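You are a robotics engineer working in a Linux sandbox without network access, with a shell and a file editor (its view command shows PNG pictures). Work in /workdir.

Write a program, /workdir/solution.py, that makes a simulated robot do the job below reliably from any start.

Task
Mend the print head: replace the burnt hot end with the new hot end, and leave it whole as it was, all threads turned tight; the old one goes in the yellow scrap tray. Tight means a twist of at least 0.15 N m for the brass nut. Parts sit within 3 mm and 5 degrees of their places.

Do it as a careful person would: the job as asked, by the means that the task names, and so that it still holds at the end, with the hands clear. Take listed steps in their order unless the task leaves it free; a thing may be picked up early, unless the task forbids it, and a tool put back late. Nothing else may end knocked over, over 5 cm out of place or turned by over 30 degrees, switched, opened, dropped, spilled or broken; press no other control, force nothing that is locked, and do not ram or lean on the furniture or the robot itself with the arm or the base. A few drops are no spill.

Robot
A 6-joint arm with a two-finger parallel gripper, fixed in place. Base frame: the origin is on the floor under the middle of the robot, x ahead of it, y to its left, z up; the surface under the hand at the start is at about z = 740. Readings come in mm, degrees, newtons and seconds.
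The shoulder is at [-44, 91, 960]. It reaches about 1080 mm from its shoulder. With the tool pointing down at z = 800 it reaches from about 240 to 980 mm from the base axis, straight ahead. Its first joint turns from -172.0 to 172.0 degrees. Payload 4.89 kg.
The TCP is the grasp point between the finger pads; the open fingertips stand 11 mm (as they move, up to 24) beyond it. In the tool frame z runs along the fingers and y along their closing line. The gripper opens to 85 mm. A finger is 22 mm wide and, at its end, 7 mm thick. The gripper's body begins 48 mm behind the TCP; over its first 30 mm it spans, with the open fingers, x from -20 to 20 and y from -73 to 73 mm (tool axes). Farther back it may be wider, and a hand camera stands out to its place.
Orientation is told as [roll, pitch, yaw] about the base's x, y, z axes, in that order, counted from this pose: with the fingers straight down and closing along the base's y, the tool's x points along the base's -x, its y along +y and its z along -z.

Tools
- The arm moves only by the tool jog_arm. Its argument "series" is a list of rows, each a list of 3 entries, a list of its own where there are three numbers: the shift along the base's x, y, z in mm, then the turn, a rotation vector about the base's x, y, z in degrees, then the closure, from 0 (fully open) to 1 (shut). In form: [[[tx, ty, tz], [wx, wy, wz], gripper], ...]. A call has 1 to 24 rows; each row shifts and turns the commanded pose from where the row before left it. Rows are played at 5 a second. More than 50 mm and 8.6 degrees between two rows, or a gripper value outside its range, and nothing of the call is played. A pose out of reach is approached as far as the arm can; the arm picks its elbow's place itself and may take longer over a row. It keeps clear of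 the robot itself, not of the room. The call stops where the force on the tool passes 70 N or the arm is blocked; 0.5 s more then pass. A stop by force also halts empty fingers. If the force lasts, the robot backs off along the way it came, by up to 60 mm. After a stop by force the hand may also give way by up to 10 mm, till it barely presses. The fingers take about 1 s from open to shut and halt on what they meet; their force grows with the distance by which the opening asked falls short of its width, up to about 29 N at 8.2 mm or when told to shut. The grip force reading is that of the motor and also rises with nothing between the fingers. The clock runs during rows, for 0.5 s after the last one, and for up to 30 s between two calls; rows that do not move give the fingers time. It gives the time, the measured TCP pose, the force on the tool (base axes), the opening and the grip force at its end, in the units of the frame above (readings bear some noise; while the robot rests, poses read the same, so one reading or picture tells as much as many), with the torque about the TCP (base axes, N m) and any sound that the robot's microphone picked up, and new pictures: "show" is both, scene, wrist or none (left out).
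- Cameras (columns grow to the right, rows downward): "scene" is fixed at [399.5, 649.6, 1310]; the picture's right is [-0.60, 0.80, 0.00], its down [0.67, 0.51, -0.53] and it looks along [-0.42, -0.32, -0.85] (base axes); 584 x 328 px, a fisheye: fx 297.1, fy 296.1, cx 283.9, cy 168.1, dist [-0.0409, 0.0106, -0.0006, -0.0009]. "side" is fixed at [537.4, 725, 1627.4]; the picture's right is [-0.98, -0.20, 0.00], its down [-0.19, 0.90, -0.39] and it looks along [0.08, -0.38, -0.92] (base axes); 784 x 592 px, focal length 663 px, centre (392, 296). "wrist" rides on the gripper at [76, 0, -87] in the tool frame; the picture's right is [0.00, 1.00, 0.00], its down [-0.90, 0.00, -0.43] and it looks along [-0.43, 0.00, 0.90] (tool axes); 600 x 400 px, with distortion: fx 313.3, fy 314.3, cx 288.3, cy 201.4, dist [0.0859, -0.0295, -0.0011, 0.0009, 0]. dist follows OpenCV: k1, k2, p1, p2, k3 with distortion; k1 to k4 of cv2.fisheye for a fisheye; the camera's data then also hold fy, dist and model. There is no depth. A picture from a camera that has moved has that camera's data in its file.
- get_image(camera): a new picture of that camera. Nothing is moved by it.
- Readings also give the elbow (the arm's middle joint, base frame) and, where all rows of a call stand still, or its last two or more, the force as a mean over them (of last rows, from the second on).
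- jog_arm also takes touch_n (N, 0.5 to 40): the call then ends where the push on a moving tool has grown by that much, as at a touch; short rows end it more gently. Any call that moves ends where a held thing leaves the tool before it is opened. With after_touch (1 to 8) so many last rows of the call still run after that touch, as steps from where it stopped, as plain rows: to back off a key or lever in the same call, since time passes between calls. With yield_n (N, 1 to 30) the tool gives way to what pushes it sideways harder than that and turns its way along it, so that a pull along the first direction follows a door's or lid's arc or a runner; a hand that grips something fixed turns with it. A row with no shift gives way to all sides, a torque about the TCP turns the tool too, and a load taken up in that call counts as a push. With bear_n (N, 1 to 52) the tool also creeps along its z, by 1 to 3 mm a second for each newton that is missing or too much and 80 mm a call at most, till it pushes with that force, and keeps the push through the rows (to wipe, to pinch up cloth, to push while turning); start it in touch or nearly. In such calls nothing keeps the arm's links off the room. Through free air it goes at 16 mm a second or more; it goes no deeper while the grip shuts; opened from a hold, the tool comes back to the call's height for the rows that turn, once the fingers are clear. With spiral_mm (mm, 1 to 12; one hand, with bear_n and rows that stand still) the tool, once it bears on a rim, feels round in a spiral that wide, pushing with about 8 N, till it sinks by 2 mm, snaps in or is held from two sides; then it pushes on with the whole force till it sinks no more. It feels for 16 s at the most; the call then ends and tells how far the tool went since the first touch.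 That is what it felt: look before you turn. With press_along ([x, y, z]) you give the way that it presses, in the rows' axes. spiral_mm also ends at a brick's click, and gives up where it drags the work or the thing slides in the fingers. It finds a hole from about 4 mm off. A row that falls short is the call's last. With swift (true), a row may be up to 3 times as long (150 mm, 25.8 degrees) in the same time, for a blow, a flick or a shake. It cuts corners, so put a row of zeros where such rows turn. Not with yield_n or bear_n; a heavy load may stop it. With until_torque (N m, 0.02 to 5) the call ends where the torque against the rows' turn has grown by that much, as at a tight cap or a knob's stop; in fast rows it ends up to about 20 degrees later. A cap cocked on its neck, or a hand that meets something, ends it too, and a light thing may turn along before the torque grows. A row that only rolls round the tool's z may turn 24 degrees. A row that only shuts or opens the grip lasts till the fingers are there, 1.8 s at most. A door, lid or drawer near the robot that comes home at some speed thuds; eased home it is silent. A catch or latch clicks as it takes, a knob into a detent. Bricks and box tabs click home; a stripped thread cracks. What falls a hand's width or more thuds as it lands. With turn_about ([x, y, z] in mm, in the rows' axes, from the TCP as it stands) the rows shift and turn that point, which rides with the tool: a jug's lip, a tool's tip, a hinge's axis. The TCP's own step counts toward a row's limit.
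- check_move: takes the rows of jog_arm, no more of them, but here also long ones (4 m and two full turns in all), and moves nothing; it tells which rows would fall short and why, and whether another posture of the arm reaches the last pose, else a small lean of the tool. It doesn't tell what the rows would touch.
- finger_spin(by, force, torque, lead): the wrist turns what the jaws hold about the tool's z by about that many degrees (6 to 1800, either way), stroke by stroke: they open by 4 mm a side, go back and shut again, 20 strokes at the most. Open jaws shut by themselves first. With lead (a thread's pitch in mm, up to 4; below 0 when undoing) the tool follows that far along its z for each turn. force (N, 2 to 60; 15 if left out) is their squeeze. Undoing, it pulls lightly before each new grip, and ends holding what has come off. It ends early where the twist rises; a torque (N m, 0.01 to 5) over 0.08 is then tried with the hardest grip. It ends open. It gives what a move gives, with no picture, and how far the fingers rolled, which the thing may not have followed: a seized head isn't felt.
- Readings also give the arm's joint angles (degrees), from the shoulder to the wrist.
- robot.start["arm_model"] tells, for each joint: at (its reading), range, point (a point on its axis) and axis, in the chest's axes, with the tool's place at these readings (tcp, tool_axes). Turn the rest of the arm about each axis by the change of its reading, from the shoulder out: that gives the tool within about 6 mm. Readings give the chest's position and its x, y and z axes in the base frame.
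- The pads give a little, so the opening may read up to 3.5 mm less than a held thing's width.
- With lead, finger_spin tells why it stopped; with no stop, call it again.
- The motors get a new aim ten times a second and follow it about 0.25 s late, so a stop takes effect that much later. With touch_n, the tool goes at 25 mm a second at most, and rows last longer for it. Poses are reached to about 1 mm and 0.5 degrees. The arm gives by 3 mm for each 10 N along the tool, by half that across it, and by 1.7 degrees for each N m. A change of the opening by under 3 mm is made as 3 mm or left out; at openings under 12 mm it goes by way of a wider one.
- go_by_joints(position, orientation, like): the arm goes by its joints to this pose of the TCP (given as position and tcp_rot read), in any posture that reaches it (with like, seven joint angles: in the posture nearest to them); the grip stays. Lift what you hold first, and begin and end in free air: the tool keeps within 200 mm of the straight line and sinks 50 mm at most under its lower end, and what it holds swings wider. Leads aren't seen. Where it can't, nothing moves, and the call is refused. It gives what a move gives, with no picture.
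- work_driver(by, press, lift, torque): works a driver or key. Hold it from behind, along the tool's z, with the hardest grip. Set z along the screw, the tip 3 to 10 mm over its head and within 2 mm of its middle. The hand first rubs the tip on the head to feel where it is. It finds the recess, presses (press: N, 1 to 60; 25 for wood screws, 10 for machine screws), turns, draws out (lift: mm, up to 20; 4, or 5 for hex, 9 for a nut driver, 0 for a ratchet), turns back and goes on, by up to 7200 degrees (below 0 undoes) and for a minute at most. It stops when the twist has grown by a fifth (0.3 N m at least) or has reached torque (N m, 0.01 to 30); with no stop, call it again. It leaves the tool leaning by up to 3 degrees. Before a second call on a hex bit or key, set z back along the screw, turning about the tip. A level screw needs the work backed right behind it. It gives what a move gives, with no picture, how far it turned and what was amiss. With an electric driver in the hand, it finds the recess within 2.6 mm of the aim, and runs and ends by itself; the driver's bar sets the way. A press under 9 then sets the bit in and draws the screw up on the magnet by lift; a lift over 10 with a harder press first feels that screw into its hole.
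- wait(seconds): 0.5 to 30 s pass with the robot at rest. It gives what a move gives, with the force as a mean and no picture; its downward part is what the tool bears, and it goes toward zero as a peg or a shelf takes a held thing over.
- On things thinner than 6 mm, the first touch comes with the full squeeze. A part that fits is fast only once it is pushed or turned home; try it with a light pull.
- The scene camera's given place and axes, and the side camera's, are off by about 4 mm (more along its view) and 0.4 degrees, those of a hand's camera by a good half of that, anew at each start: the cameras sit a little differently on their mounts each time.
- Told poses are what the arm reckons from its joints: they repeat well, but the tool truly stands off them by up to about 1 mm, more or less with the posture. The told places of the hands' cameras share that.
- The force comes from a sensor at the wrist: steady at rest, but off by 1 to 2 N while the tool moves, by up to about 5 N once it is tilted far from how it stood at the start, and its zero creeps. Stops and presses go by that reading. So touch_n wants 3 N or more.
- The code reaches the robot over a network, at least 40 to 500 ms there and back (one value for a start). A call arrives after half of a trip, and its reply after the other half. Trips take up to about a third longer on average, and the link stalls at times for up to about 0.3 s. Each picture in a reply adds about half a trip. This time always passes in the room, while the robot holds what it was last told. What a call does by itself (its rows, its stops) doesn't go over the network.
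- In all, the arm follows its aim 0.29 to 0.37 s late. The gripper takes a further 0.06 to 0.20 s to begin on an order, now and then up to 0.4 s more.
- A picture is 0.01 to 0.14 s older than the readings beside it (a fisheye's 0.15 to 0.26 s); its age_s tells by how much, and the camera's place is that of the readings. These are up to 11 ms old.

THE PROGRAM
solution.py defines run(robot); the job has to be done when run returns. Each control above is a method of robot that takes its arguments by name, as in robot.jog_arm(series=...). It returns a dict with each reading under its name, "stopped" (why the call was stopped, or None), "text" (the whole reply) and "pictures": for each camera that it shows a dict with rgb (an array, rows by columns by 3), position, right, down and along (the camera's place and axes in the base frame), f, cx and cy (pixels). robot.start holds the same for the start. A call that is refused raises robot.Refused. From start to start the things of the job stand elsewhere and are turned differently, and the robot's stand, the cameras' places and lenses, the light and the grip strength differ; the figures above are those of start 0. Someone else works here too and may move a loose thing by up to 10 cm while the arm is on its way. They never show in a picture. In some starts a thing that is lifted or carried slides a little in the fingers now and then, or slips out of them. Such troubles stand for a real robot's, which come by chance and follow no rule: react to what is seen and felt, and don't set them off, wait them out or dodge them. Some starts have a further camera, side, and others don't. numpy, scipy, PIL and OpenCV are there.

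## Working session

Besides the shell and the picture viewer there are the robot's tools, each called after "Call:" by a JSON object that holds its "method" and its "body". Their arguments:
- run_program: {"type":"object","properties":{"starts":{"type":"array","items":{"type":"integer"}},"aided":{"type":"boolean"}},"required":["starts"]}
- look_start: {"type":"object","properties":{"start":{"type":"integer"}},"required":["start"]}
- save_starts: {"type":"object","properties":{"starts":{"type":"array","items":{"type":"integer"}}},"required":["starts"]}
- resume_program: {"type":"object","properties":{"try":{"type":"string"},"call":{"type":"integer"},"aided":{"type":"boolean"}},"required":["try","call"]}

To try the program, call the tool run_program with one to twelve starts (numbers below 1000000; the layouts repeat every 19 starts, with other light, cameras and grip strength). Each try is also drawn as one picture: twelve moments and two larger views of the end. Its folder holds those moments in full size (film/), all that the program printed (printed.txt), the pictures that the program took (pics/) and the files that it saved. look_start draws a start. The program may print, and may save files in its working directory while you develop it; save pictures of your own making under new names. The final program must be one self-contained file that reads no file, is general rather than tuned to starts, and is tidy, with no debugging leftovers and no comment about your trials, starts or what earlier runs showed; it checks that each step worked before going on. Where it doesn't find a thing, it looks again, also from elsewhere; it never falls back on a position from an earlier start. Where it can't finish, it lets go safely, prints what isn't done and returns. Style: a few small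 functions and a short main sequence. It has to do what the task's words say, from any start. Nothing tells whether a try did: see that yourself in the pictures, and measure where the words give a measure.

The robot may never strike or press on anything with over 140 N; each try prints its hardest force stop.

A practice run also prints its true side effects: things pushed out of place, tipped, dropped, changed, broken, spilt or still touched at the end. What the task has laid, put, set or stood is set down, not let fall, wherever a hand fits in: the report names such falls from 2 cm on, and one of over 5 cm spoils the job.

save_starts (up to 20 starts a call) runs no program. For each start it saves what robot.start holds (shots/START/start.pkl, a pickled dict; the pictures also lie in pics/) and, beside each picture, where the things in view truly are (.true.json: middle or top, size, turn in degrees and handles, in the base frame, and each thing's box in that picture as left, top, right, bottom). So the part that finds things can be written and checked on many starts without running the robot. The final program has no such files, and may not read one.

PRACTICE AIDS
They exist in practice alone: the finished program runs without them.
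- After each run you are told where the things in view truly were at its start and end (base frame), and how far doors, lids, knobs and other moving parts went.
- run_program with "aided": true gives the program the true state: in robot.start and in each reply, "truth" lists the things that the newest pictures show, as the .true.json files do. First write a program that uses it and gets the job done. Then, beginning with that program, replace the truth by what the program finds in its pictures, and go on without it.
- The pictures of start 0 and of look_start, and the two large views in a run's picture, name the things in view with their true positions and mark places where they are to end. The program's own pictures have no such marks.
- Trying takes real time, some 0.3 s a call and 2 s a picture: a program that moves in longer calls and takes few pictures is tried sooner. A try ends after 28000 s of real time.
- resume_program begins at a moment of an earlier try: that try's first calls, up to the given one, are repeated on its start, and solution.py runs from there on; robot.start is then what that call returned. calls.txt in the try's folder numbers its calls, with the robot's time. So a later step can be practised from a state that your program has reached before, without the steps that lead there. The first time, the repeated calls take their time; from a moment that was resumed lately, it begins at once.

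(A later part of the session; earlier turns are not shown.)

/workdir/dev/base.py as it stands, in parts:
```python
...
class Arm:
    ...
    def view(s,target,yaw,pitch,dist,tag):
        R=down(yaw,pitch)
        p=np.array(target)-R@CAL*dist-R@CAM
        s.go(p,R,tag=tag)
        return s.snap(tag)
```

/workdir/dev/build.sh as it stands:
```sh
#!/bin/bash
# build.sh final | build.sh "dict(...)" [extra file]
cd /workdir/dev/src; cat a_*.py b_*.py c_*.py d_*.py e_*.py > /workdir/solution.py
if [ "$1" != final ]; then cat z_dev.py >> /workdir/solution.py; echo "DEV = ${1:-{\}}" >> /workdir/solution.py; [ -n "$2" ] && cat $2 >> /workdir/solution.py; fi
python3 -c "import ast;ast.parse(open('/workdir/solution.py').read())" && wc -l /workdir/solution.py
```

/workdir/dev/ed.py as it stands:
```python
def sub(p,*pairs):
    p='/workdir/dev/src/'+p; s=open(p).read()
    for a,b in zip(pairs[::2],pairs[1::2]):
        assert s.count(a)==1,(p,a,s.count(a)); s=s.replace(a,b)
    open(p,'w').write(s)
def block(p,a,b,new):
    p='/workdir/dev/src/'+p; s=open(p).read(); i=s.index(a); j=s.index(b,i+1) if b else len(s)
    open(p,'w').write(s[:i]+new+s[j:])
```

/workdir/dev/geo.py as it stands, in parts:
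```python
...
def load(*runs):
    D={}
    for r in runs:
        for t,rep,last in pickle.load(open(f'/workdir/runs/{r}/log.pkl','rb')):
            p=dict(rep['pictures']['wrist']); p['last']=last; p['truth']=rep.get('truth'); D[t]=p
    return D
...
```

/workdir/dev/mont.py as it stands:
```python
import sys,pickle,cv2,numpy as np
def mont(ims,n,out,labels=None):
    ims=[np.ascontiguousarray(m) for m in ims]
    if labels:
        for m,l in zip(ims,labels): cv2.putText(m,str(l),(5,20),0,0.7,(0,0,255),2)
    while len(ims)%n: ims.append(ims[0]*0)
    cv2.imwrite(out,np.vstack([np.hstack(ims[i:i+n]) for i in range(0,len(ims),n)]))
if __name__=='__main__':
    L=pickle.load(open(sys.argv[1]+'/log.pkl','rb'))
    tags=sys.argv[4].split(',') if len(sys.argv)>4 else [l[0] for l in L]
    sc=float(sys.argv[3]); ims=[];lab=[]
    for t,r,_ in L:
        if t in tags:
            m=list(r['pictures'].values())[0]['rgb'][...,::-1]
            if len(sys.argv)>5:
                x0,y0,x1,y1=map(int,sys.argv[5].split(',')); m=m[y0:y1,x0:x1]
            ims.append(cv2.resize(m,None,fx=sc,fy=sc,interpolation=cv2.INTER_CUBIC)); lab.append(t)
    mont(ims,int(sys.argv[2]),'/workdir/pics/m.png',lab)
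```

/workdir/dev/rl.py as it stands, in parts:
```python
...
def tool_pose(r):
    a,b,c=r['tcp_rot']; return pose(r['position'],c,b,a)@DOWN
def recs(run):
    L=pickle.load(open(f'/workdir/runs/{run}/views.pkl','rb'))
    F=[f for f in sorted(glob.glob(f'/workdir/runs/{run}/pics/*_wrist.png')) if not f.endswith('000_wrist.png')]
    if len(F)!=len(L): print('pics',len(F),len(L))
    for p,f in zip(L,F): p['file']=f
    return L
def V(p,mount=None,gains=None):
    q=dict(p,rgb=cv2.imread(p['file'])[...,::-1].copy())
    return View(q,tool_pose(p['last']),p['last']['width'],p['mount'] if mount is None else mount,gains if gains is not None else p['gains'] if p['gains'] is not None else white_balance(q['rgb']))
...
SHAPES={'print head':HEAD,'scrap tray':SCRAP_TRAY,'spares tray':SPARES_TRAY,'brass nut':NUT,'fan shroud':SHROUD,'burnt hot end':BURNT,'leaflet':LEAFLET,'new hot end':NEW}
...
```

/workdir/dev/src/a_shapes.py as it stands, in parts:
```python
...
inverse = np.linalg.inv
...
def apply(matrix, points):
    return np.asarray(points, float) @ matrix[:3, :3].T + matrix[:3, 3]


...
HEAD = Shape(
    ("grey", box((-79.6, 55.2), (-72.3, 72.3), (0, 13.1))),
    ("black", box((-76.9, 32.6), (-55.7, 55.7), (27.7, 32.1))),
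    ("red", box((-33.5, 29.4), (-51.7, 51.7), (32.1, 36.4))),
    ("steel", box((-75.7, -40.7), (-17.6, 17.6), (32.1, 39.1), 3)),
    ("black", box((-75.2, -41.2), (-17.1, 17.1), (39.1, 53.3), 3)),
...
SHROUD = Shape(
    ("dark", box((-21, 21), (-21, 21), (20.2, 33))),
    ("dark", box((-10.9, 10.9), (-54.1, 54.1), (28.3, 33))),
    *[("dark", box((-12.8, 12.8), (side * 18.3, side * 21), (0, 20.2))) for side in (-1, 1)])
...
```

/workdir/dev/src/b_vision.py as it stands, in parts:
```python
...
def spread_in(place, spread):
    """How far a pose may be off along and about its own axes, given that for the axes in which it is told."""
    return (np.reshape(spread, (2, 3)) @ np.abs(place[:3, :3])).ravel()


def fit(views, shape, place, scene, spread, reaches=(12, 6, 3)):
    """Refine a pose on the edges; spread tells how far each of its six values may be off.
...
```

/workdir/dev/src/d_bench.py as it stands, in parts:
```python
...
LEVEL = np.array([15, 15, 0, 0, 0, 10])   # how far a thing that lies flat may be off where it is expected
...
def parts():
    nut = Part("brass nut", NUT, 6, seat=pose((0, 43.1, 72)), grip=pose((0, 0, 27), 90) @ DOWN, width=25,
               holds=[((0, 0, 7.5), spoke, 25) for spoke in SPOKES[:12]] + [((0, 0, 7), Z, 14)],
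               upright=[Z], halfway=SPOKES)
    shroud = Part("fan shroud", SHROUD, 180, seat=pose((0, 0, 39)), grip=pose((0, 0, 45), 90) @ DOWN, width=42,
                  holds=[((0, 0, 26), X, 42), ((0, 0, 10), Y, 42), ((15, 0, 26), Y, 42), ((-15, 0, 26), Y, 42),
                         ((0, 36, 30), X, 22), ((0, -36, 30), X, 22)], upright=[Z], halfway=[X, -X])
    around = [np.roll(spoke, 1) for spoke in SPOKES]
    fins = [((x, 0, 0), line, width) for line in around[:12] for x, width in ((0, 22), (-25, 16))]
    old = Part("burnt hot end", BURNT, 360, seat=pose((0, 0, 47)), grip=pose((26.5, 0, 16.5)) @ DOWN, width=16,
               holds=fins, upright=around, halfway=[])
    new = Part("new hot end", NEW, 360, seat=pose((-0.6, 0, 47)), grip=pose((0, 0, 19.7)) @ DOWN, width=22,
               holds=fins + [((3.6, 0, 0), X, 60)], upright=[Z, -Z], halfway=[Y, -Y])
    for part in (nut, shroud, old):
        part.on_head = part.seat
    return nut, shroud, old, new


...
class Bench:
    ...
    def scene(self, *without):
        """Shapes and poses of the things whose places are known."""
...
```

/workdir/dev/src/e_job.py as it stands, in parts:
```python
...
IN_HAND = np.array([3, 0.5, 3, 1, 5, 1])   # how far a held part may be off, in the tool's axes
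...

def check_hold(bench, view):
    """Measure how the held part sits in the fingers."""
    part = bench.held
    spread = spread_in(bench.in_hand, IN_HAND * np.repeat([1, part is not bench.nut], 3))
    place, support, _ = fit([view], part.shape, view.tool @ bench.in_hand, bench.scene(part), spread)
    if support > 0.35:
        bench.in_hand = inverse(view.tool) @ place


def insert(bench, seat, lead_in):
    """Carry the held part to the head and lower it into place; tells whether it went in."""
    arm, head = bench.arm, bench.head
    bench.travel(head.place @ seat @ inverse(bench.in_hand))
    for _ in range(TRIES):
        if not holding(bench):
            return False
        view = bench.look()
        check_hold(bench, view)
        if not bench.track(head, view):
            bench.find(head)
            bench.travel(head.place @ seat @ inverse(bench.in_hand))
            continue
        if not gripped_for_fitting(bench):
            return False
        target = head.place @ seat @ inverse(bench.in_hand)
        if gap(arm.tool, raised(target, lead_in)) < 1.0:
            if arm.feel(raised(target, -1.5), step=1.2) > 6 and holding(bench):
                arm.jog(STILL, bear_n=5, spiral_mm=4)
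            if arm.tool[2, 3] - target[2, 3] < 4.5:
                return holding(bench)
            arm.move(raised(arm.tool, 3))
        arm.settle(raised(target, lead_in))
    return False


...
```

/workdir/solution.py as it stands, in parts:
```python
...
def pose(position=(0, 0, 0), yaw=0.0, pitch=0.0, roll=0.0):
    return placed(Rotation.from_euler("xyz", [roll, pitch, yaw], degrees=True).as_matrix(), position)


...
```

Call:
{"method": "run_program", "body": {"starts": [38,39,40,41,42,43,44,45,46,47,48,49], "aided": true}}

```text
start 38: the program ran to its end; ended at 649 s after 160 calls; force stops 0; side effects: none; picture: runs/025_start38/film.png
truly, at the start (base frame, mm): spare print head middle [563.0, 331.0, 780.0], turned 109.0 degrees; new hot end middle [740.0, 220.0, 755.0], turned 137.0 degrees; fan shroud middle [575.0, 334.0, 795.0], turned 109.0 degrees; brass nut middle [561.0, 375.0, 819.0], turned 109.0 degrees; burnt hot end middle [578.0, 336.0, 787.0], turned 109.0 degrees; yellow scrap tray top [472.0, 534.0, 744.0], turned 130.0 degrees; yellow t-shirt middle [266.0, 693.0, 771.0], its own corners (two of the hem, then the upper outer ends) [[223.0, 689.0, 742.0], [272.0, 723.0, 741.0], [305.0, 777.0, 741.0], [259.0, 634.0, 741.0]], the middle of its top edge [317.0, 722.0, 762.0], 20% lying open; yellow scrap tray middle [472.0, 534.0, 752.0], turned 130.0 degrees; leaflet middle [398.0, 182.0, 873.0], turned 136.0 degrees
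truly, at the end (base frame, mm): spare print head middle [563.0, 331.0, 780.0], turned 109.0 degrees; new hot end middle [578.0, 336.0, 787.0], turned 109.0 degrees; fan shroud middle [574.0, 335.0, 795.0], turned 109.0 degrees; brass nut middle [561.0, 375.0, 819.0], turned -61.0 degrees; burnt hot end middle [471.0, 533.0, 755.0], turned 142.0 degrees; yellow scrap tray top [472.0, 534.0, 744.0], turned 130.0 degrees; leaflet middle [398.0, 182.0, 873.0], turned 136.0 degrees; yellow scrap tray middle [472.0, 534.0, 752.0], turned 130.0 degrees; spares tray middle [746.0, 226.0, 746.0], turned 137.0 degrees
t 649 cpu 23 pics 39

start 39: the program ran to its end; ended at 615 s after 136 calls; force stops 0; side effects: none; picture: runs/025_start39/film.png
truly, at the start (base frame, mm): spare print head middle [533.0, 478.0, 780.0], turned 152.0 degrees; new hot end middle [670.0, 373.0, 755.0], turned 134.0 degrees; fan shroud middle [539.0, 488.0, 795.0], turned 152.0 degrees; brass nut middle [501.0, 509.0, 819.0], turned 152.0 degrees; burnt hot end middle [541.0, 492.0, 787.0], turned 152.0 degrees; yellow scrap tray top [396.0, 664.0, 744.0], turned 118.0 degrees; leaflet middle [334.0, 310.0, 873.0], turned 138.0 degrees; spares tray middle [676.0, 379.0, 746.0], turned 134.0 degrees
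truly, at the end (base frame, mm): spare print head middle [533.0, 478.0, 780.0], turned 152.0 degrees; new hot end middle [541.0, 491.0, 787.0], turned 151.0 degrees; fan shroud middle [539.0, 488.0, 795.0], turned 152.0 degrees; brass nut middle [501.0, 509.0, 819.0], turned 132.0 degrees; burnt hot end middle [395.0, 663.0, 755.0], turned 153.0 degrees; yellow scrap tray top [396.0, 664.0, 744.0], turned 118.0 degrees; yellow scrap tray middle [396.0, 664.0, 752.0], turned 118.0 degrees; leaflet middle [334.0, 310.0, 873.0], turned 138.0 degrees; spares tray middle [676.0, 379.0, 746.0], turned 134.0 degrees
t 614 cpu 13 pics 33

start 40: the program ran to its end; ended at 667 s after 157 calls; force stops 0; side effects: none; picture: runs/025_start40/film.png
truly, at the start (base frame, mm): spare print head middle [584.0, 551.0, 780.0], turned 175.0 degrees; new hot end middle [734.0, 400.0, 755.0], turned 130.0 degrees; fan shroud middle [585.0, 563.0, 795.0], turned 175.0 degrees; brass nut middle [542.0, 567.0, 819.0], turned 175.0 degrees; burnt hot end middle [586.0, 567.0, 787.0], turned 175.0 degrees; yellow scrap tray top [432.0, 703.0, 744.0], turned 144.0 degrees
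truly, at the end (base frame, mm): spare print head middle [584.0, 551.0, 780.0], turned 175.0 degrees; new hot end middle [586.0, 567.0, 787.0], turned 175.0 degrees; fan shroud middle [585.0, 563.0, 795.0], turned 175.0 degrees; brass nut middle [543.0, 567.0, 819.0], turned 29.0 degrees; burnt hot end middle [431.0, 704.0, 755.0], turned 153.0 degrees; yellow scrap tray top [432.0, 703.0, 744.0], turned 144.0 degrees; yellow scrap tray middle [432.0, 703.0, 752.0], turned 144.0 degrees; leaflet middle [393.0, 329.0, 873.0], turned 133.0 degrees; spares tray middle [740.0, 405.0, 746.0], turned 130.0 degrees
t 667 cpu 16 pics 33 spiral new

start 41: the program ran to its end; ended at 706 s after 181 calls; force stops 0; side effects: none; picture: runs/025_start41/film.png
truly, at the start (base frame, mm): spare print head middle [615.0, 417.0, 780.0], turned 112.0 degrees; new hot end middle [780.0, 335.0, 755.0], turned 139.0 degrees; fan shroud middle [626.0, 422.0, 795.0], turned 112.0 degrees; brass nut middle [610.0, 462.0, 819.0], turned 112.0 degrees; burnt hot end middle [630.0, 423.0, 787.0], turned 112.0 degrees; yellow scrap tray top [492.0, 603.0, 744.0], turned 137.0 degrees; leaflet middle [417.0, 280.0, 873.0], turned 135.0 degrees
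truly, at the end (base frame, mm): spare print head middle [615.0, 417.0, 780.0], turned 113.0 degrees; new hot end middle [629.0, 424.0, 787.0], turned 113.0 degrees; fan shroud middle [625.0, 422.0, 795.0], turned 113.0 degrees; brass nut middle [609.0, 462.0, 819.0], turned -55.0 degrees; burnt hot end middle [492.0, 602.0, 755.0], turned 144.0 degrees; yellow scrap tray top [492.0, 603.0, 744.0], turned 137.0 degrees; yellow scrap tray middle [492.0, 603.0, 752.0], turned 137.0 degrees; leaflet middle [417.0, 280.0, 873.0], turned 135.0 degrees; spares tray middle [785.0, 341.0, 746.0], turned 139.0 degrees
t 706 cpu 37 pics 44 spiral new

start 42: the program ran to its end; ended at 625 s after 157 calls; force stops 0; side effects: none; picture: runs/025_start42/film.png
truly, at the start (base frame, mm): spare print head middle [660.0, 444.0, 780.0], turned 141.0 degrees; new hot end middle [799.0, 340.0, 755.0], turned 129.0 degrees; fan shroud middle [668.0, 453.0, 795.0], turned 141.0 degrees; brass nut middle [635.0, 480.0, 819.0], turned 141.0 degrees; burnt hot end middle [670.0, 456.0, 787.0], turned 141.0 degrees; yellow scrap tray top [503.0, 619.0, 744.0], turned 163.0 degrees; leaflet middle [422.0, 273.0, 873.0], turned 131.0 degrees
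truly, at the end (base frame, mm): spare print head middle [660.0, 444.0, 780.0], turned 141.0 degrees; new hot end middle [670.0, 457.0, 787.0], turned 141.0 degrees; fan shroud middle [667.0, 454.0, 795.0], turned 141.0 degrees; brass nut middle [634.0, 480.0, 819.0], turned -46.0 degrees; burnt hot end middle [503.0, 619.0, 755.0], turned 145.0 degrees; yellow scrap tray top [503.0, 619.0, 744.0], turned 163.0 degrees; yellow scrap tray middle [503.0, 619.0, 752.0], turned 163.0 degrees; spares tray middle [806.0, 345.0, 746.0], turned 129.0 degrees; leaflet middle [422.0, 273.0, 873.0], turned 131.0 degrees
t 625 cpu 14 pics 33

start 43: the program ran to its end; ended at 652 s after 164 calls; force stops 0; side effects: none; picture: runs/025_start43/film.png
truly, at the start (base frame, mm): spare print head middle [627.0, 552.0, 780.0], turned 171.0 degrees; new hot end middle [695.0, 329.0, 755.0], turned 150.0 degrees; fan shroud middle [629.0, 564.0, 795.0], turned 171.0 degrees; brass nut middle [587.0, 571.0, 819.0], turned 171.0 degrees; burnt hot end middle [630.0, 568.0, 787.0], turned 171.0 degrees; yellow scrap tray top [427.0, 607.0, 744.0], turned 131.0 degrees; leaflet middle [368.0, 282.0, 873.0], turned 136.0 degrees; spares tray middle [700.0, 336.0, 746.0], turned 150.0 degrees
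truly, at the end (base frame, mm): spare print head middle [627.0, 552.0, 780.0], turned 171.0 degrees; new hot end middle [630.0, 568.0, 787.0], turned 170.0 degrees; fan shroud middle [629.0, 564.0, 795.0], turned 171.0 degrees; brass nut middle [587.0, 571.0, 819.0], turned -30.0 degrees; burnt hot end middle [428.0, 607.0, 755.0], turned 148.0 degrees; yellow scrap tray top [427.0, 607.0, 744.0], turned 131.0 degrees; yellow scrap tray middle [427.0, 607.0, 752.0], turned 131.0 degrees; spares tray middle [700.0, 336.0, 746.0], turned 150.0 degrees; leaflet middle [368.0, 282.0, 873.0], turned 136.0 degrees
t 652 cpu 25 pics 40

start 44: the program ran to its end; ended at 677 s after 173 calls; force stops 0; side effects: none; picture: runs/025_start44/film.png
truly, at the start (base frame, mm): spare print head middle [636.0, 499.0, 780.0], turned 134.0 degrees; new hot end middle [747.0, 307.0, 755.0], turned 137.0 degrees; fan shroud middle [644.0, 508.0, 795.0], turned 134.0 degrees; brass nut middle [615.0, 539.0, 819.0], turned 134.0 degrees; burnt hot end middle [647.0, 510.0, 787.0], turned 134.0 degrees; yellow scrap tray top [473.0, 588.0, 744.0], turned 154.0 degrees; leaflet middle [407.0, 210.0, 873.0], turned 135.0 degrees; yellow scrap tray middle [473.0, 588.0, 752.0], turned 154.0 degrees
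truly, at the end (base frame, mm): spare print head middle [636.0, 499.0, 780.0], turned 134.0 degrees; new hot end middle [647.0, 511.0, 787.0], turned 134.0 degrees; fan shroud middle [644.0, 508.0, 795.0], turned 134.0 degrees; brass nut middle [614.0, 539.0, 819.0], turned -67.0 degrees; burnt hot end middle [473.0, 588.0, 755.0], turned 145.0 degrees; yellow scrap tray top [473.0, 588.0, 744.0], turned 154.0 degrees; yellow scrap tray middle [473.0, 588.0, 752.0], turned 154.0 degrees; spares tray middle [752.0, 313.0, 746.0], turned 137.0 degrees; leaflet middle [407.0, 210.0, 873.0], turned 135.0 degrees
t 677 cpu 21 pics 40 spiral new spiral new

start 45: the program ran to its end; ended at 665 s after 161 calls; force stops 0; side effects: none; picture: runs/025_start45/film.png
truly, at the start (base frame, mm): spare print head middle [446.0, 483.0, 780.0], turned 114.0 degrees; new hot end middle [610.0, 379.0, 755.0], turned 114.0 degrees; fan shroud middle [457.0, 488.0, 795.0], turned 114.0 degrees; brass nut middle [439.0, 527.0, 819.0], turned 114.0 degrees; burnt hot end middle [460.0, 490.0, 787.0], turned 114.0 degrees; yellow scrap tray top [355.0, 654.0, 744.0], turned 137.0 degrees; leaflet middle [267.0, 297.0, 873.0], turned 131.0 degrees; yellow scrap tray middle [355.0, 654.0, 752.0], turned 137.0 degrees
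truly, at the end (base frame, mm): spare print head middle [446.0, 483.0, 780.0], turned 114.0 degrees; new hot end middle [460.0, 490.0, 787.0], turned 114.0 degrees; fan shroud middle [457.0, 489.0, 795.0], turned 114.0 degrees; brass nut middle [439.0, 527.0, 819.0], turned -68.0 degrees; burnt hot end middle [356.0, 654.0, 755.0], turned 155.0 degrees; yellow scrap tray top [355.0, 654.0, 744.0], turned 137.0 degrees; yellow scrap tray middle [355.0, 654.0, 752.0], turned 137.0 degrees; leaflet middle [267.0, 297.0, 873.0], turned 131.0 degrees; spares tray middle [618.0, 383.0, 746.0], turned 114.0 degrees
t 665 cpu 23 pics 39

start 46: the program ran to its end; ended at 662 s after 153 calls; force stops 0; side effects: none; picture: runs/025_start46/film.png
truly, at the start (base frame, mm): spare print head middle [629.0, 388.0, 780.0], turned 172.0 degrees; new hot end middle [825.0, 308.0, 755.0], turned 157.0 degrees; fan shroud middle [631.0, 400.0, 795.0], turned 172.0 degrees; brass nut middle [588.0, 405.0, 819.0], turned 172.0 degrees; burnt hot end middle [632.0, 403.0, 787.0], turned 172.0 degrees; yellow scrap tray top [534.0, 560.0, 744.0], turned 124.0 degrees; leaflet middle [477.0, 237.0, 873.0], turned 135.0 degrees
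truly, at the end (base frame, mm): spare print head middle [629.0, 388.0, 780.0], turned 172.0 degrees; new hot end middle [631.0, 404.0, 787.0], turned 173.0 degrees; fan shroud middle [631.0, 399.0, 795.0], turned 173.0 degrees; brass nut middle [588.0, 405.0, 819.0], turned -5.0 degrees; burnt hot end middle [533.0, 560.0, 755.0], turned 139.0 degrees; yellow scrap tray top [534.0, 560.0, 744.0], turned 124.0 degrees; leaflet middle [477.0, 237.0, 873.0], turned 135.0 degrees; yellow scrap tray middle [534.0, 560.0, 752.0], turned 124.0 degrees; spares tray middle [828.0, 316.0, 746.0], turned 157.0 degrees
t 662 cpu 18 pics 36

start 47: the program ran to its end; ended at 708 s after 158 calls; force stops 0; side effects: none; picture: runs/025_start47/film.png
truly, at the start (base frame, mm): spare print head middle [639.0, 518.0, 780.0], turned 91.0 degrees; new hot end middle [693.0, 319.0, 755.0], turned 129.0 degrees; fan shroud middle [651.0, 519.0, 795.0], turned 91.0 degrees; brass nut middle [650.0, 562.0, 819.0], turned 91.0 degrees; burnt hot end middle [654.0, 519.0, 787.0], turned 91.0 degrees; yellow scrap tray top [436.0, 626.0, 744.0], turned 130.0 degrees; leaflet middle [395.0, 264.0, 873.0], turned 132.0 degrees; yellow scrap tray middle [436.0, 626.0, 752.0], turned 130.0 degrees; yellow t-shirt middle [231.0, 800.0, 771.0], its own corners (two of the hem, then the upper outer ends) [[188.0, 795.0, 742.0], [236.0, 829.0, 741.0], [269.0, 883.0, 741.0], [223.0, 740.0, 741.0]], the middle of its top edge [282.0, 828.0, 762.0], 20% lying open
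truly, at the end (base frame, mm): spare print head middle [638.0, 518.0, 780.0], turned 91.0 degrees; new hot end middle [654.0, 518.0, 787.0], turned 91.0 degrees; fan shroud middle [650.0, 519.0, 795.0], turned 91.0 degrees; brass nut middle [650.0, 562.0, 819.0], turned -108.0 degrees; burnt hot end middle [436.0, 625.0, 755.0], turned 149.0 degrees; yellow scrap tray top [436.0, 626.0, 744.0], turned 130.0 degrees; yellow scrap tray middle [436.0, 626.0, 752.0], turned 130.0 degrees; spares tray middle [700.0, 324.0, 746.0], turned 129.0 degrees; leaflet middle [395.0, 264.0, 873.0], turned 132.0 degrees
t 707 cpu 24 pics 40 leaflet err 9 0

start 48: the program ran to its end; ended at 687 s after 179 calls; force stops 0; side effects: none; picture: runs/025_start48/film.png
truly, at the start (base frame, mm): spare print head middle [650.0, 415.0, 780.0], turned 166.0 degrees; new hot end middle [787.0, 272.0, 755.0], turned 125.0 degrees; fan shroud middle [653.0, 427.0, 795.0], turned 166.0 degrees; brass nut middle [612.0, 437.0, 819.0], turned 166.0 degrees; burnt hot end middle [654.0, 430.0, 787.0], turned 166.0 degrees; yellow scrap tray top [498.0, 547.0, 744.0], turned 170.0 degrees; leaflet middle [471.0, 199.0, 873.0], turned 137.0 degrees; yellow scrap tray middle [498.0, 547.0, 752.0], turned 170.0 degrees; yellow t-shirt middle [301.0, 729.0, 771.0], its own corners (two of the hem, then the upper outer ends) [[258.0, 725.0, 742.0], [307.0, 758.0, 741.0], [340.0, 812.0, 741.0], [294.0, 669.0, 741.0]], the middle of its top edge [352.0, 757.0, 762.0], 20% lying open
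truly, at the end (base frame, mm): spare print head middle [649.0, 414.0, 780.0], turned 166.0 degrees; new hot end middle [653.0, 429.0, 787.0], turned 165.0 degrees; fan shroud middle [652.0, 426.0, 795.0], turned 165.0 degrees; brass nut middle [611.0, 436.0, 819.0], turned 144.0 degrees; burnt hot end middle [497.0, 547.0, 755.0], turned 142.0 degrees; yellow scrap tray top [498.0, 547.0, 744.0], turned 170.0 degrees; yellow scrap tray middle [498.0, 547.0, 752.0], turned 170.0 degrees; leaflet middle [471.0, 199.0, 873.0], turned 137.0 degrees; spares tray middle [794.0, 277.0, 746.0], turned 125.0 degrees
t 687 cpu 29 pics 44 spiral new spiral new spiral new

start 49: the program ran to its end; ended at 737 s after 184 calls; force stops 0; side effects: none; picture: runs/025_start49/film.png
truly, at the start (base frame, mm): spare print head middle [692.0, 631.0, 780.0], turned 136.0 degrees; new hot end middle [722.0, 422.0, 755.0], turned 142.0 degrees; fan shroud middle [700.0, 639.0, 795.0], turned 136.0 degrees; brass nut middle [669.0, 669.0, 819.0], turned 136.0 degrees; burnt hot end middle [703.0, 642.0, 787.0], turned 136.0 degrees; yellow scrap tray top [490.0, 724.0, 744.0], turned 122.0 degrees; yellow t-shirt middle [266.0, 906.0, 771.0], its own corners (two of the hem, then the upper outer ends) [[223.0, 902.0, 742.0], [271.0, 935.0, 741.0], [304.0, 989.0, 741.0], [258.0, 846.0, 741.0]], the middle of its top edge [317.0, 934.0, 762.0], 20% lying open; leaflet middle [417.0, 372.0, 873.0], turned 139.0 degrees; yellow scrap tray middle [490.0, 724.0, 752.0], turned 122.0 degrees
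truly, at the end (base frame, mm): spare print head middle [692.0, 631.0, 780.0], turned 136.0 degrees; new hot end middle [703.0, 642.0, 787.0], turned 136.0 degrees; fan shroud middle [700.0, 640.0, 795.0], turned 136.0 degrees; brass nut middle [669.0, 669.0, 819.0], turned -67.0 degrees; burnt hot end middle [490.0, 724.0, 755.0], turned 149.0 degrees; yellow scrap tray top [490.0, 724.0, 744.0], turned 122.0 degrees; yellow scrap tray middle [490.0, 724.0, 752.0], turned 122.0 degrees; spares tray middle [727.0, 428.0, 746.0], turned 142.0 degrees; leaflet middle [417.0, 372.0, 873.0], turned 139.0 degrees
t 737 cpu 30 pics 42 slip@42
```

```bash
cd /workdir/dev; ./ev 025_start{38,41,43,44,45,46,47,48} | cut -c1-80 | tr '\n' ';' ; echo; for s in 40 41 44 48 39 42; do echo == $s; grep -E "hold new|refit.insert.feel|refit.insert t|judge print" /workdir/runs/025_start$s/dev.txt | awk '/hold new/{f=1} /hold fan/{f=0} f' | sed 's/refit.insert//; s/ hot end//; s/, /,/g; s/STOP.*/S/; s/judge print head.*true/H/; s/^ *//' | awk '/^hold/{h=$0;next} /^H/{g=$0;next} {print h" | "g; print "   "$0}' | cut -c1-140 | head -8; done
```

```text
== 025_start38;95 S 0 new (748,243,754|46 t0) q32,32 T 46 t0 err [-1,0,0];== 025_start41;95 S 0 new (799,311,755|34 t0) q29,26 T 34 t0 err [0,-1,0];95   G 60 74 tilt 0 cost 0 up [0,0,1] lay 0;118 S 1 new (877,214,750|14 t0) q24,24 T 15 t0 err [0,-1,0];== 025_start43;99 S 0 new (694,326,754|60 t0) q32,28 T 60 t0 err [1,0,0];== 025_start44;96 S 0 new (742,304,755|-133 t180) q33,33 T 47 t0 err [-1,0,0];== 025_start45;74 S 0 burnt (456,488,787|-156 t180) q29,31 T 24 t0 err [0,0,0];== 025_start46;== 025_start47;93 S 0 new (687,344,754|-132 t180) q36,35 T 48 t0 err [0,-1,0];== 025_start48;98 S 0 new (813,272,755|34 t0) q36,36 T 34 t0 err [-1,0,0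];
== 40
hold new [0.1,0.5,-0.1] [-0.0,1.0,-0.4] true yaw 85 t0 err [-0.3,-0.6,1.1] | H yaw 85 t0 err [-0.5,-0.1,0.3]
   102 .feel t416 [585.0,562.0,814.9] [0.3,-0.7,84.5] F [0.1,0.0,0.6] w 21.9 S
hold new [0.1,0.5,-0.1] [-0.0,1.0,-0.4] true yaw 85 t0 err [-0.3,-0.6,1.1] | H yaw 85 t0 err [-0.5,-0.1,0.3]
   103  t419 [584.9,562.2,809.1] [0.1,-0.6,84.5] F [-0.2,-0.4,0.4] w 21.9 S
hold new [0.1,0.5,-0.1] [-0.0,1.0,-0.4] true yaw 85 t0 err [-0.3,-0.6,1.1] | H yaw 85 t0 err [-0.7,0.1,0.3]
   119 .feel t449 [585.3,563.1,824.1] [-0.4,-0.4,174.9] F [-0.3,-0.5,0.4] w 42.1 S
hold new [0.1,0.5,-0.1] [-0.0,1.0,-0.4] true yaw 85 t0 err [-0.3,-0.6,1.1] | H yaw 85 t0 err [-0.2,0.3,0.3]
   140 .feel t486 [543.8,567.5,846.0] [0.3,0.2,175.4] F [-0.6,-0.9,-0.6] w 24.3 S
== 41
hold new [1.3,-0.8,-1.7] [0.3,0.2,-0.4] true yaw 22 t2 err [-0.9,-1.6,1.8] | H yaw 22 t0 err [-0.7,-1.0,0.4]
   130 .feel t480 [625.1,422.5,811.5] [0.1,0.0,21.8] F [0.3,0.6,0.2] w 22.1 S
hold new [1.3,-0.8,-1.7] [0.3,0.2,-0.4] true yaw 22 t2 err [-0.9,-1.6,1.8] | H yaw 22 t0 err [-0.7,-1.0,0.4]
   131  t488 [625.9,421.7,809.2] [0.0,-0.2,23.4] F [0.5,0.8,0.3] w 22.1 S
hold new [1.3,-0.8,-1.7] [0.3,0.2,-0.4] true yaw 22 t2 err [-0.9,-1.6,1.8] | H yaw 22 t0 err [-0.1,-1.2,0.4]
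   147 .feel t514 [626.3,420.7,829.9] [0.1,-1.9,112.4] F [0.2,0.4,-0.2] w 42.0 S
hold new [1.3,-0.8,-1.7] [0.3,0.2,-0.4] true yaw 22 t2 err [-0.9,-1.6,1.8] | H yaw 22 t0 err [-0.6,-1.4,0.4]
   167 .feel t541 [610.1,459.5,848.5] [-0.1,-0.4,112.7] F [-0.2,2.5,-0.1] w 23.1 S
== 44
hold new [1.8,0.5,-2.6] [0.1,0.5,-0.2] true yaw 45 t1 err [-1.2,-0.9,2.0] | H yaw 44 t0 err [-1.2,0.3,0.8]
   114 .feel t427 [644.9,508.4,814.0] [0.1,-0.4,43.9] F [-0.2,0.3,0.4] w 22.0 S
hold new [1.8,0.5,-2.6] [0.1,0.5,-0.2] true yaw 45 t1 err [-1.2,-0.9,2.0] | H yaw 44 t0 err [-1.2,0.3,0.8]
   115  t435 [644.9,507.9,809.8] [0.0,0.0,43.7] F [-0.3,0.4,0.6] w 22.0 S
hold new [1.8,0.5,-2.6] [0.1,0.5,-0.2] true yaw 45 t1 err [-1.2,-0.9,2.0] | H yaw 44 t0 err [-1.2,0.3,0.8]
   116  t436 [645.0,508.0,812.3] [0.0,0.1,43.7] F [0.5,-0.3,-0.5] w 22.0  
hold new [1.5,0.9,-2.0] [0.2,1.2,0.1] true yaw 44 t0 err [-2.2,-0.1,1.9] | H yaw 44 t0 err [-1.6,0.5,0.8]
   119 .feel t440 [644.9,508.3,814.0] [0.2,-0.7,44.2] F [0.1,0.2,0.4] w 22.0 S
== 48
hold new [1.4,0.9,-2.5] [0.2,0.7,-0.2] true yaw 76 t0 err [-1.5,-1.5,1.7] | H yaw 76 t0 err [-0.6,-0.3,0.6]
   113 .feel t421 [653.2,427.2,809.4] [0.2,-0.3,75.3] F [0.3,0.5,-1.1] w 22.1 S
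hold new [1.4,0.9,-2.5] [0.2,0.7,-0.2] true yaw 76 t0 err [-1.5,-1.5,1.7] | H yaw 76 t0 err [-0.6,-0.3,0.6]
   114  t438 [652.3,426.3,809.3] [0.0,0.0,75.5] F [-1.5,-6.6,4.6] w 22.1  
hold new [1.4,0.9,-2.5] [0.2,0.7,-0.2] true yaw 76 t0 err [-1.5,-1.5,1.7] | H yaw 76 t0 err [-0.6,-0.3,0.6]
   115  t439 [652.2,426.3,809.4] [0.3,-0.1,75.5] F [-0.1,-6.5,-1.7] w 22.1  
hold new [1.1,1.0,-2.6] [0.0,0.9,0.1] true yaw 75 t1 err [-1.6,-1.4,2.1] | H yaw 76 t0 err [-0.8,-0.3,0.6]
   123 .feel t448 [652.4,425.9,809.6] [0.2,-0.7,75.5] F [-0.1,1.0,-0.4] w 22.1 S
== 39
hold new [0.9,0.1,-0.5] [-0.3,-0.4,-0.5] true yaw 62 t0 err [-0.7,1.3,1.1] | H yaw 62 t0 err [0.1,0.7,0.4]
   89 .feel t386 [539.0,489.9,809.5] [-0.5,0.6,61.3] F [-0.2,0.5,1.5] w 22.0 S
hold new [0.9,0.1,-0.5] [-0.3,-0.4,-0.5] true yaw 62 t0 err [-0.7,1.3,1.1] | H yaw 62 t0 err [0.3,0.8,0.4]
   105 .feel t418 [538.3,489.4,824.6] [-0.5,-0.5,151.7] F [0.0,0.7,0.2] w 41.9 S
hold new [0.9,0.1,-0.5] [-0.3,-0.4,-0.5] true yaw 62 t0 err [-0.7,1.3,1.1] | H yaw 62 t0 err [0.8,1.0,0.4]
   124 .feel t452 [500.7,509.5,845.8] [0.1,-0.1,151.9] F [0.1,0.6,0.3] w 24.8 S
== 42
hold new [-0.1,0.2,-1.1] [0.3,0.6,0.3] true yaw 51 t0 err [-1.9,-0.8,0.9] | H yaw 51 t0 err [-1.4,-0.9,0.4]
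   105 .feel t395 [666.3,452.2,809.4] [0.1,-0.6,50.9] F [0.6,0.7,1.3] w 22.0 S
hold new [-0.1,0.2,-1.1] [0.3,0.6,0.3] true yaw 51 t0 err [-1.9,-0.8,0.9] | H yaw 51 t0 err [-1.0,-0.9,0.4]
   123 .feel t428 [667.2,453.6,824.5] [0.3,-0.1,140.7] F [-0.1,0.7,2.2] w 42.2  
hold new [-0.1,0.2,-1.1] [0.3,0.6,0.3] true yaw 51 t0 err [-1.9,-0.8,0.9] | H yaw 51 t0 err [-1.1,-1.4,0.4]
   142 .feel t456 [634.5,479.2,844.3] [-0.1,-0.2,140.1] F [0.3,0.9,0.6] w 24.7 S
```

```bash
cd /workdir/dev; cat > /tmp/a.py <<'E'
import sys,re; sys.path.insert(0,'/workdir/dev')
from rl import *
rows={}
for d in sorted(glob.glob('/workdir/runs/0[12][0-9]_*/views.pkl')):
    run=d.split('/')[-2]
    if run<'018': continue
    L=pickle.load(open(d,'rb')); last=None
    for p in L:
        if not p['held'] or 'insert' not in p['tag']: last=None; continue
        if last==p['held']: continue
        last=p['held']; t=[t for t in p['truth'] or [] if t['name']==p['held']]
        if not t: continue
        tool=tool_pose(p['last']); c=apply(inverse(tool),t[0]['centre']); est=apply(inverse(tool)@p['est'][p['held']],SHAPES[p['held']].centre)
        rows.setdefault(p['held'],[]).append((run,c-est,t[0]['tilt']))
for n,r in rows.items():
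    D=np.array([x[1] for x in r]); med=np.median(D,0); print(n,len(r),'median',med,'mad',np.median(abs(D-med),0)*1.48)
    print('  ',[(a.replace('_start','_'),np.round(b,1).tolist(),c) for a,b,c in r if np.abs(b-med).max()>2 or 2<c<178])
E
OMP_NUM_THREADS=1 python3 /tmp/a.py; ./lg 025_start45 68 74 "J s" | cut -c1-110;  ./lg 025_start41 80 86 | cut -c1-110; ./lg 025_start43 83 90 | cut -c1-110
```

```text
new hot end 40 median [-10.78 168.45 -40.68] mad [169.17  44.09   1.85]
   [('018_2', [-135.2, 190.0, -41.0], 0), ('018_3', [108.1, 138.9, -39.1], 0), ('019_32', [121.3, 135.9, -39.7], 0), ('019_33', [78.7, 203.8, -42.5], 4), ('019_34', [36.5, 201.7, -39.3], 0), ('019_35', [-8.4, 179.5, -40.4], 0), ('019_36', [-13.0, 198.5, -41.7], 0), ('019_37', [-207.7, 112.7, -39.6], 0), ('019_5', [-226.6, 105.4, -39.4], 0), ('019_8', [-67.9, 203.1, -41.9], 0), ('020_0', [120.2, 165.2, -40.4], 0), ('020_1', [182.4, -83.4, -43.8], 1), ('020_2', [-152.1, 163.2, -38.9], 1), ('020_4', [-6.8, 176.2, -40.3], 0), ('020_7', [237.1, 48.1, -44.1], 179), ('021_10', [-118.0, 169.7, -40.9], 0), ('021_14', [120.9, -215.1, -44.1], 179), ('021_2', [-179.9, 6.6, -27.7], 179), ('021_3', [141.8, 293.0, -45.8], 180), ('021_7', [93.0, 159.8, -40.9], 4), ('021_9', [38.6, 200.9, -40.1], 0), ('023_10', [-120.5, 168.9, -41.2], 0), ('023_12', [110.9, 157.7, -38.7], 0), ('023_2', [-361.1, 203.3, -46.3], 180), ('024_10', [-120.2, 170.7, -41.2], 0), ('024_11', [-145.3, 166.4, -42.3], 0), ('024_2', [-80.9, 100.1, -45.8], 0), ('024_7', [90.5, 162.8, -40.3], 0), ('025_38', [137.9, 141.7, -43.6], 0), ('025_39', [-41.8, 168.6, -40.3], 0), ('025_40', [-153.1, 163.6, -39.8], 0), ('025_41', [152.8, 287.0, -45.5], 2), ('025_42', [-8.6, 173.3, -39.5], 0), ('025_43', [-223.7, 100.1, -40.9], 0), ('025_44', [-67.9, 216.0,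 -42.1], 0), ('025_45', [91.9, 163.1, -40.0], 0), ('025_46', [-68.9, 204.2, -38.7], 0), ('025_47', [34.8, 171.4, -40.4], 0), ('025_48', [-111.8, 201.0, -40.4], 0), ('025_49', [-142.1, 168.3, -42.1], 0)]
fan shroud 36 median [  8.2   98.83 -50.55] mad [162.58  69.71   1.78]
   [('019_32', [95.6, 156.1, -51.1], 0), ('019_33', [96.9, 151.7, -48.3], 0), ('019_34', [-262.9, -105.7, -49.2], 0), ('019_35', [-96.7, 155.5, -49.9], 1), ('019_36', [-72.2, 121.9, -51.2], 1), ('019_37', [130.5, 135.3, -50.4], 0), ('019_5', [113.2, 122.6, -49.9], 0), ('019_8', [-135.8, 79.2, -52.1], 0), ('020_0', [117.9, 145.2, -50.9], 1), ('020_1', [-57.8, 91.6, -50.9], 0), ('020_4', [-141.5, -107.6, -49.8], 0), ('021_10', [-143.6, 30.8, -49.6], 1), ('021_14', [107.6, 144.4, -44.6], 1), ('021_14', [101.5, 150.1, -50.7], 0), ('021_3', [162.3, 96.2, -49.0], 0), ('021_7', [107.1, 146.7, -48.4], 0), ('021_9', [-70.7, 130.2, -52.2], 0), ('023_10', [-279.9, -216.6, -50.9], 0), ('023_12', [169.4, 75.2, -47.8], 0), ('023_2', [223.2, -31.9, -52.4], 0), ('024_10', [-298.4, -201.6, -50.8], 0), ('024_11', [-316.9, -125.8, -52.1], 0), ('024_2', [-135.3, 6.2, -51.8], 0), ('024_7', [106.7, 146.6, -49.4], 0), ('025_38', [118.2, 139.9, -51.0], 0), ('025_39', [-92.4, 143.9, -52.2], 0), ('025_40', [-3.0, -165.4, -53.0], 0), ('025_41', [150.1, 101.4, -46.3], 1), ('025_42', [-319.5, -51.4, -50.7], 0), ('025_43', [117.8, 126.8, -52.2], 0), ('025_44', [209.7, 59.7, -48.9], 0), ('025_45', [114.0, 144.3, -49.5], 0), ('025_46', [-134.1, 78.9, -49.9], 0), ('025_47', [-78.6, 136.1, -49.5], 0), ('025_48', [-141.7, 30.0, -49.2], 0), ('025_49', [19.4, -176.5, -52.9], 0)]
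brass nut 34 median [-38.13 116.75 -74.71] mad [41.33 51.42  1.27]
   [('019_32', [-2.3, 151.5, -72.4], 0), ('019_33', [-47.9, 151.6, -75.3], 1), ('019_34', [-388.8, -43.9, -76.6], 1), ('019_35', [-35.2, 150.2, -74.6], 0), ('019_36', [-43.7, 150.5, -73.9], 0), ('019_37', [-210.1, -7.5, -73.0], 0), ('019_5', [-197.9, -77.2, -73.1], 1), ('019_8', [-98.1, 147.1, -77.1], 1), ('020_0', [45.6, 109.6, -75.2], 0), ('020_1', [-49.2, 153.1, -75.3], 1), ('020_4', [82.7, 109.6, -72.7], 0), ('021_14', [-24.4, 84.8, -74.3], 1), ('021_3', [-18.1, 141.2, -75.6], 0), ('021_7', [-21.4, 85.7, -74.4], 1), ('021_9', [103.4, -79.3, -76.0], 1), ('023_10', [-40.0, 123.8, -74.4], 0), ('023_12', [-21.4, 151.5, -72.3], 1), ('023_2', [123.9, -47.4, -75.7], 0), ('024_10', [-39.8, 148.4, -73.8], 0), ('024_11', [21.8, -172.9, -75.1], 0), ('024_2', [-187.1, -18.7, -74.2], 1), ('024_7', [-48.2, 144.1, -76.5], 0), ('025_38', [-32.6, 149.5, -75.4], 0), ('025_39', [-36.4, 153.6, -74.5], 0), ('025_40', [-308.5, -262.2, -76.8], 0), ('025_41', [-21.9, 142.8, -71.5], 0), ('025_42', [83.5, 109.6, -76.3], 0), ('025_43', [-192.4, -76.8, -74.8], 0), ('025_44', [-46.3, -176.4, -73.7], 0), ('025_45', [-35.8, 152.7, -74.2], 1), ('025_46', [-100.7, 150.9, -74.8], 1), ('025_47', [108.6, -66.5, -75.6], 0), ('025_48', [-40.8, 150.9, -75.5], 1), ('025_49', [-361.5, -123.1, -74.1], 0)]
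68 look_at.look PIC
69 look_at.travel t360 [462.5,465.7,896.5] [0,0.2,95.6] F [0,0.4,0] w 85.0  
70 look_at.look PIC
71 look_at.travel t364 [435.3,487.2,896.2] [-0.2,0.1,5.8] F [0.2,0.1,0.3] w 85.0  
72 look_at.look PIC
73 look_at.travel t369 [457.4,514.4,896.7] [-0.2,-0.2,-84.1] F [0.1,-0.1,0.3] w 85.0  
74 look_at.look PIC
  J print head (456.6,488.1,739.9|24 t0) q 0.13 moved 1.3 true yaw 24 t0 err [-0.5,0.1,0]
  J print head (457.1,488.5,739.9|24 t0) q 0.47 moved 0.7 true yaw 24 t0 err [0,0.5,0]
  J print head (457.5,488.5,739.9|24 t0) q 0.49 moved 0.4 true yaw 24 t0 err [0.4,0.5,0]
  J print head (456.9,488,739.9|24 t0) q 0.33 moved 0.7 true yaw 24 t0 err [-0.2,0,0]
   ## search 0 burnt hot end (456.9,488.2,787.2|-156 t180) q [0.29,0.31] true yaw 24 t0 err [0.1,-0.3,0.2] 6s
80 ra.travel t363 [775.3,334,814.7] [0,0.2,39.5] F [0.1,0.3,-0.3] w 30.0  
81 ra.set_width t364 [775.2,334.1,814.7] [0,0.2,39.5] F [0.1,0.4,-0.1] w 35.9  
82 seen_at.look PIC
  J new hot end (776.2,332.8,755.5|40 t0) q 0.00 moved 1.5 true yaw 34 t0 err [-24,20.1,0.5]
83 grab.locate t366 [775,333.7,855] [0,0.2,39.5] F [0.1,0.4,-0.7] w 35.9  
84 locate.set_width t367 [775,333.7,855.1] [0,0.2,39.5] F [-0.1,0.1,-0.7] w 85.3  
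85 look_at.travel t371 [774.9,333.8,1000.1] [0,0.2,39.5] F [-0.4,0,-0.4] w 85.3  
86 look_at.travel t372 [738.8,316.9,1000.3] [0,0.1,25.3] F [0.3,0.2,-0.2] w 85.3  
83 seen_at.look PIC
  J new hot end (692.5,328.2,755.2|54 t0) q 0.26 moved 2.2 true yaw 60 t0 err [-0.4,2.2,0.2]
84 ra.settle t370 [692.9,328.4,814.6] [-0.3,0,53.7] F [0,0.1,0] w 35.9  
85 ra.feel t374 [693,328.6,776.1] [0.2,0.1,53.6] F [-0.2,0.7,-0.7] w 35.9  
86 seen_at.look PIC
  J new hot end (694.7,327,755.2|60 t0) q 0.21 moved 2.5 true yaw 60 t0 err [1.5,1.1,0.2]
87 grab.locate t375 [692.5,328.4,816.1] [0.2,0.1,53.6] F [0.1,-0.2,-1.5] w 35.9  
88 locate.set_width t377 [692.5,328.5,816] [0.2,0.1,53.6] F [0,-0.5,-1.6] w 85.3  
89 look_at.travel t382 [692.7,328.2,1000.3] [0.2,0.1,53.6] F [0.4,-0.3,-0.8] w 85.3  
90 look_at.travel t384 [658.9,309,1000.1] [0,-0.1,27.6] F [0.2,-0.7,-0.7] w 85.3  
```

```bash
cd /workdir/dev; cat > /tmp/a.py <<'E'
import sys,re; sys.path.insert(0,'/workdir/dev')
from rl import *
rows={}; PT={p.name:p for p in parts()}
for d in sorted(glob.glob('/workdir/runs/0[12][0-9]_*/views.pkl')):
    run=d.split('/')[-2]
    if run<'019': continue
    L=pickle.load(open(d,'rb')); last=None
    for p in L:
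        if not p['held'] or 'insert' not in p['tag']: last=None; continue
        if last==p['held']: continue
        last=p['held']; t=[t for t in p['truth'] or [] if t['name']==p['held']]
        if not t: continue
        tool=tool_pose(p['last']); c=apply(inverse(tool),t[0]['centre']); part=PT[last]
        rows.setdefault(last,[]).append((run,c-apply(inverse(part.grip),part.shape.centre),t[0]['tilt']))
for n,r in rows.items():
    D=np.array([x[1] for x in r]); med=np.median(D,0); print(n,len(r),'median',med,'mad',np.median(abs(D-med),0)*1.48)
    print('  ',' '.join([f"{a.replace('_start','_')}{np.round(b,1).tolist()}t{c}".replace(' ','') for a,b,c in r if np.abs(b-med).max()>2.2 or 2<c<178][:10]))
E
OMP_NUM_THREADS=1 python3 /tmp/a.py
```

```text
new hot end 38 median [ 0.03 -0.09  0.15] mad [0.99 0.59 0.66]
   019_33[-0.9,0.0,-0.5]t4 021_2[-0.7,0.0,-2.4]t179 021_7[-0.1,0.1,0.3]t4 025_43[2.3,-0.5,-0.4]t0
fan shroud 36 median [-0.04  0.07  0.2 ] mad [0.95 0.62 0.97]
   019_5[-0.9,0.5,2.5]t0 021_14[-0.4,0.6,6.4]t1 023_12[1.4,0.6,2.4]t0 025_41[-0.6,0.3,5.2]t1
brass nut 34 median [0.13 0.   0.35] mad [1.11 0.39 0.66]
   023_12[1.7,0.8,2.7]t1 025_41[-2.5,0.6,3.1]t0
```

```bash
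cd /workdir/dev; cat > /tmp/a.py <<'E'
import sys,re; sys.path.insert(0,'/workdir/dev')
from rl import *
PT={p.name:p for p in parts()}; R={}
for d in sorted(glob.glob('/workdir/runs/0[12][0-9]_*/views.pkl')):
    run=d.split('/')[-2]
    if run<'019' : continue
    L=recs(run)
    for name in ('new hot end','fan shroud','brass nut'):
        ps=[p for p in L if p['held']==name and 'insert' in p['tag'] and p['last']['position'][2]<{'new hot end':827,'fan shroud':846,'brass nut':856}[name]]
        if not ps: continue
        p=ps[0]; T={t['name']:t for t in p['truth']}
        if name not in T or 'spare print head' not in T: continue
        v=V(p); part=PT[name]; H=p['est']['print head']; inh=inverse(part.grip); scene=[(HEAD,H)]
        if name=='brass nut': scene.append((SHROUD,H@PT['fan shroud'].seat))
        out=[]
        for zs in (1,0):
            pl,s,_=fit([v],part.shape,v.tool@inh,scene,spread_in(inh,IN_HAND*[1,1,zs,1,1,1]*np.repeat([1,name!='brass nut'],3)))
            Hh,_,_=fit([v],HEAD,H,scene[1:]+[(part.shape,pl)],LEVEL)
            e=(apply(pl,part.shape.centre)-T[name]['centre'])-(apply(Hh,HEAD.centre)-T['spare print head']['centre'])
            out+=[*(e@Hh[:3,:3]),s]
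        R.setdefault(name,[]).append(out)
for n,r in R.items():
    r=np.array(r); m=np.median(r,0); print(n,len(r),'\n med',m,'\n mad',1.48*np.median(abs(r-m),0))
E
OMP_NUM_THREADS=1 python3 /tmp/a.py; for r in /workdir/runs/02[0345]_*; do awk '/hold new/{f=1;h=$0} f&&/refit.insert.feel/{split(h,a,"[][]"); gsub(/[],[]/,""); printf "%s z%s; ", a[2], $6; exit}' $r/dev.txt; done | sed 's/, /,/g'
```

```text
new hot end 38 
 med [-0.39 -0.09  0.79  0.67  0.2  -0.09 -0.11  0.63] 
 mad [0.37 0.42 0.33 0.07 0.52 0.5  0.54 0.11]
fan shroud 34 
 med [ 0.13 -0.31  0.35  0.78  0.14 -0.17 -0.14  0.77] 
 mad [0.39 0.47 0.36 0.01 0.4  0.57 0.66 0.02]
brass nut 34 
 med [ 0.25  0.74 -0.66  0.79  0.2   0.31 -0.    0.78] 
 mad [0.35 0.56 0.47 0.03 0.43 0.68 0.6  0.05]
0.5,-0.5,-0.8 z809.1; 1.1,0.1,-1.0 z809.0; 1.6,0.2,0.4 z809.0; 0.8,0.6,-0.8 z809.9; 2.1,-0.6,-0.7 z813.8; -0.2,0.7,-2.0 z809.7; 1.1,-0.5,-0.9 z815.0; 1.8,0.1,-1.4 z809.0; 0.4,0.9,-1.8 z809.6; 1.6,1.0,-1.2 z808.7; 0.9,0.0,-0.6 z809.1; -0.2,-0.8,0.2 z809.2; 0.8,-0.0,-1.6 z808.8; 0.9,0.1,-0.5 z809.5; 0.1,0.5,-0.1 z814.9; 1.3,-0.8,-1.7 z811.5; -0.1,0.2,-1.1 z809.4; 1.9,-0.9,-1.4 z808.9; 1.8,0.5,-2.6 z814.0; 1.1,0.1,-1.1 z808.9; -0.7,-0.2,-1.6 z809.0; 1.1,-0.7,-1.1 z808.6; 1.4,0.9,-2.5 z809.4; 0.4,0.6,-0.4 z808.1; 
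```

```bash
cd /workdir/dev; cat > /tmp/e.py <<'E'
exec(open('ed.py').read())
block('e_job.py','def check_hold','def insert','''def check_hold(bench, view):
    """Measure how the held part sits in the fingers; it may have slid outwards, but not inwards."""
    part, tilts = bench.held, bench.held is not bench.nut
    for slid in (True, False):
        spread = spread_in(bench.in_hand, IN_HAND * [1, 1, slid, tilts, tilts, tilts])
        place, support, _ = fit([view], part.shape, view.tool @ bench.in_hand, bench.scene(part), spread)
        in_hand = inverse(view.tool) @ place
        if in_hand[2, 3] > bench.in_hand[2, 3] + 0.8:
            break
    if support > 0.35:
        bench.in_hand = in_hand


''')
sub('d_bench.py','seat=pose((-0.6, 0, 47))','seat=pose((0, 0, 47))')
E
python3 /tmp/e.py; ./build.sh final; cp /workdir/solution.py /workdir/dev/final_a.py
```

```text
1350 /workdir/solution.py
```

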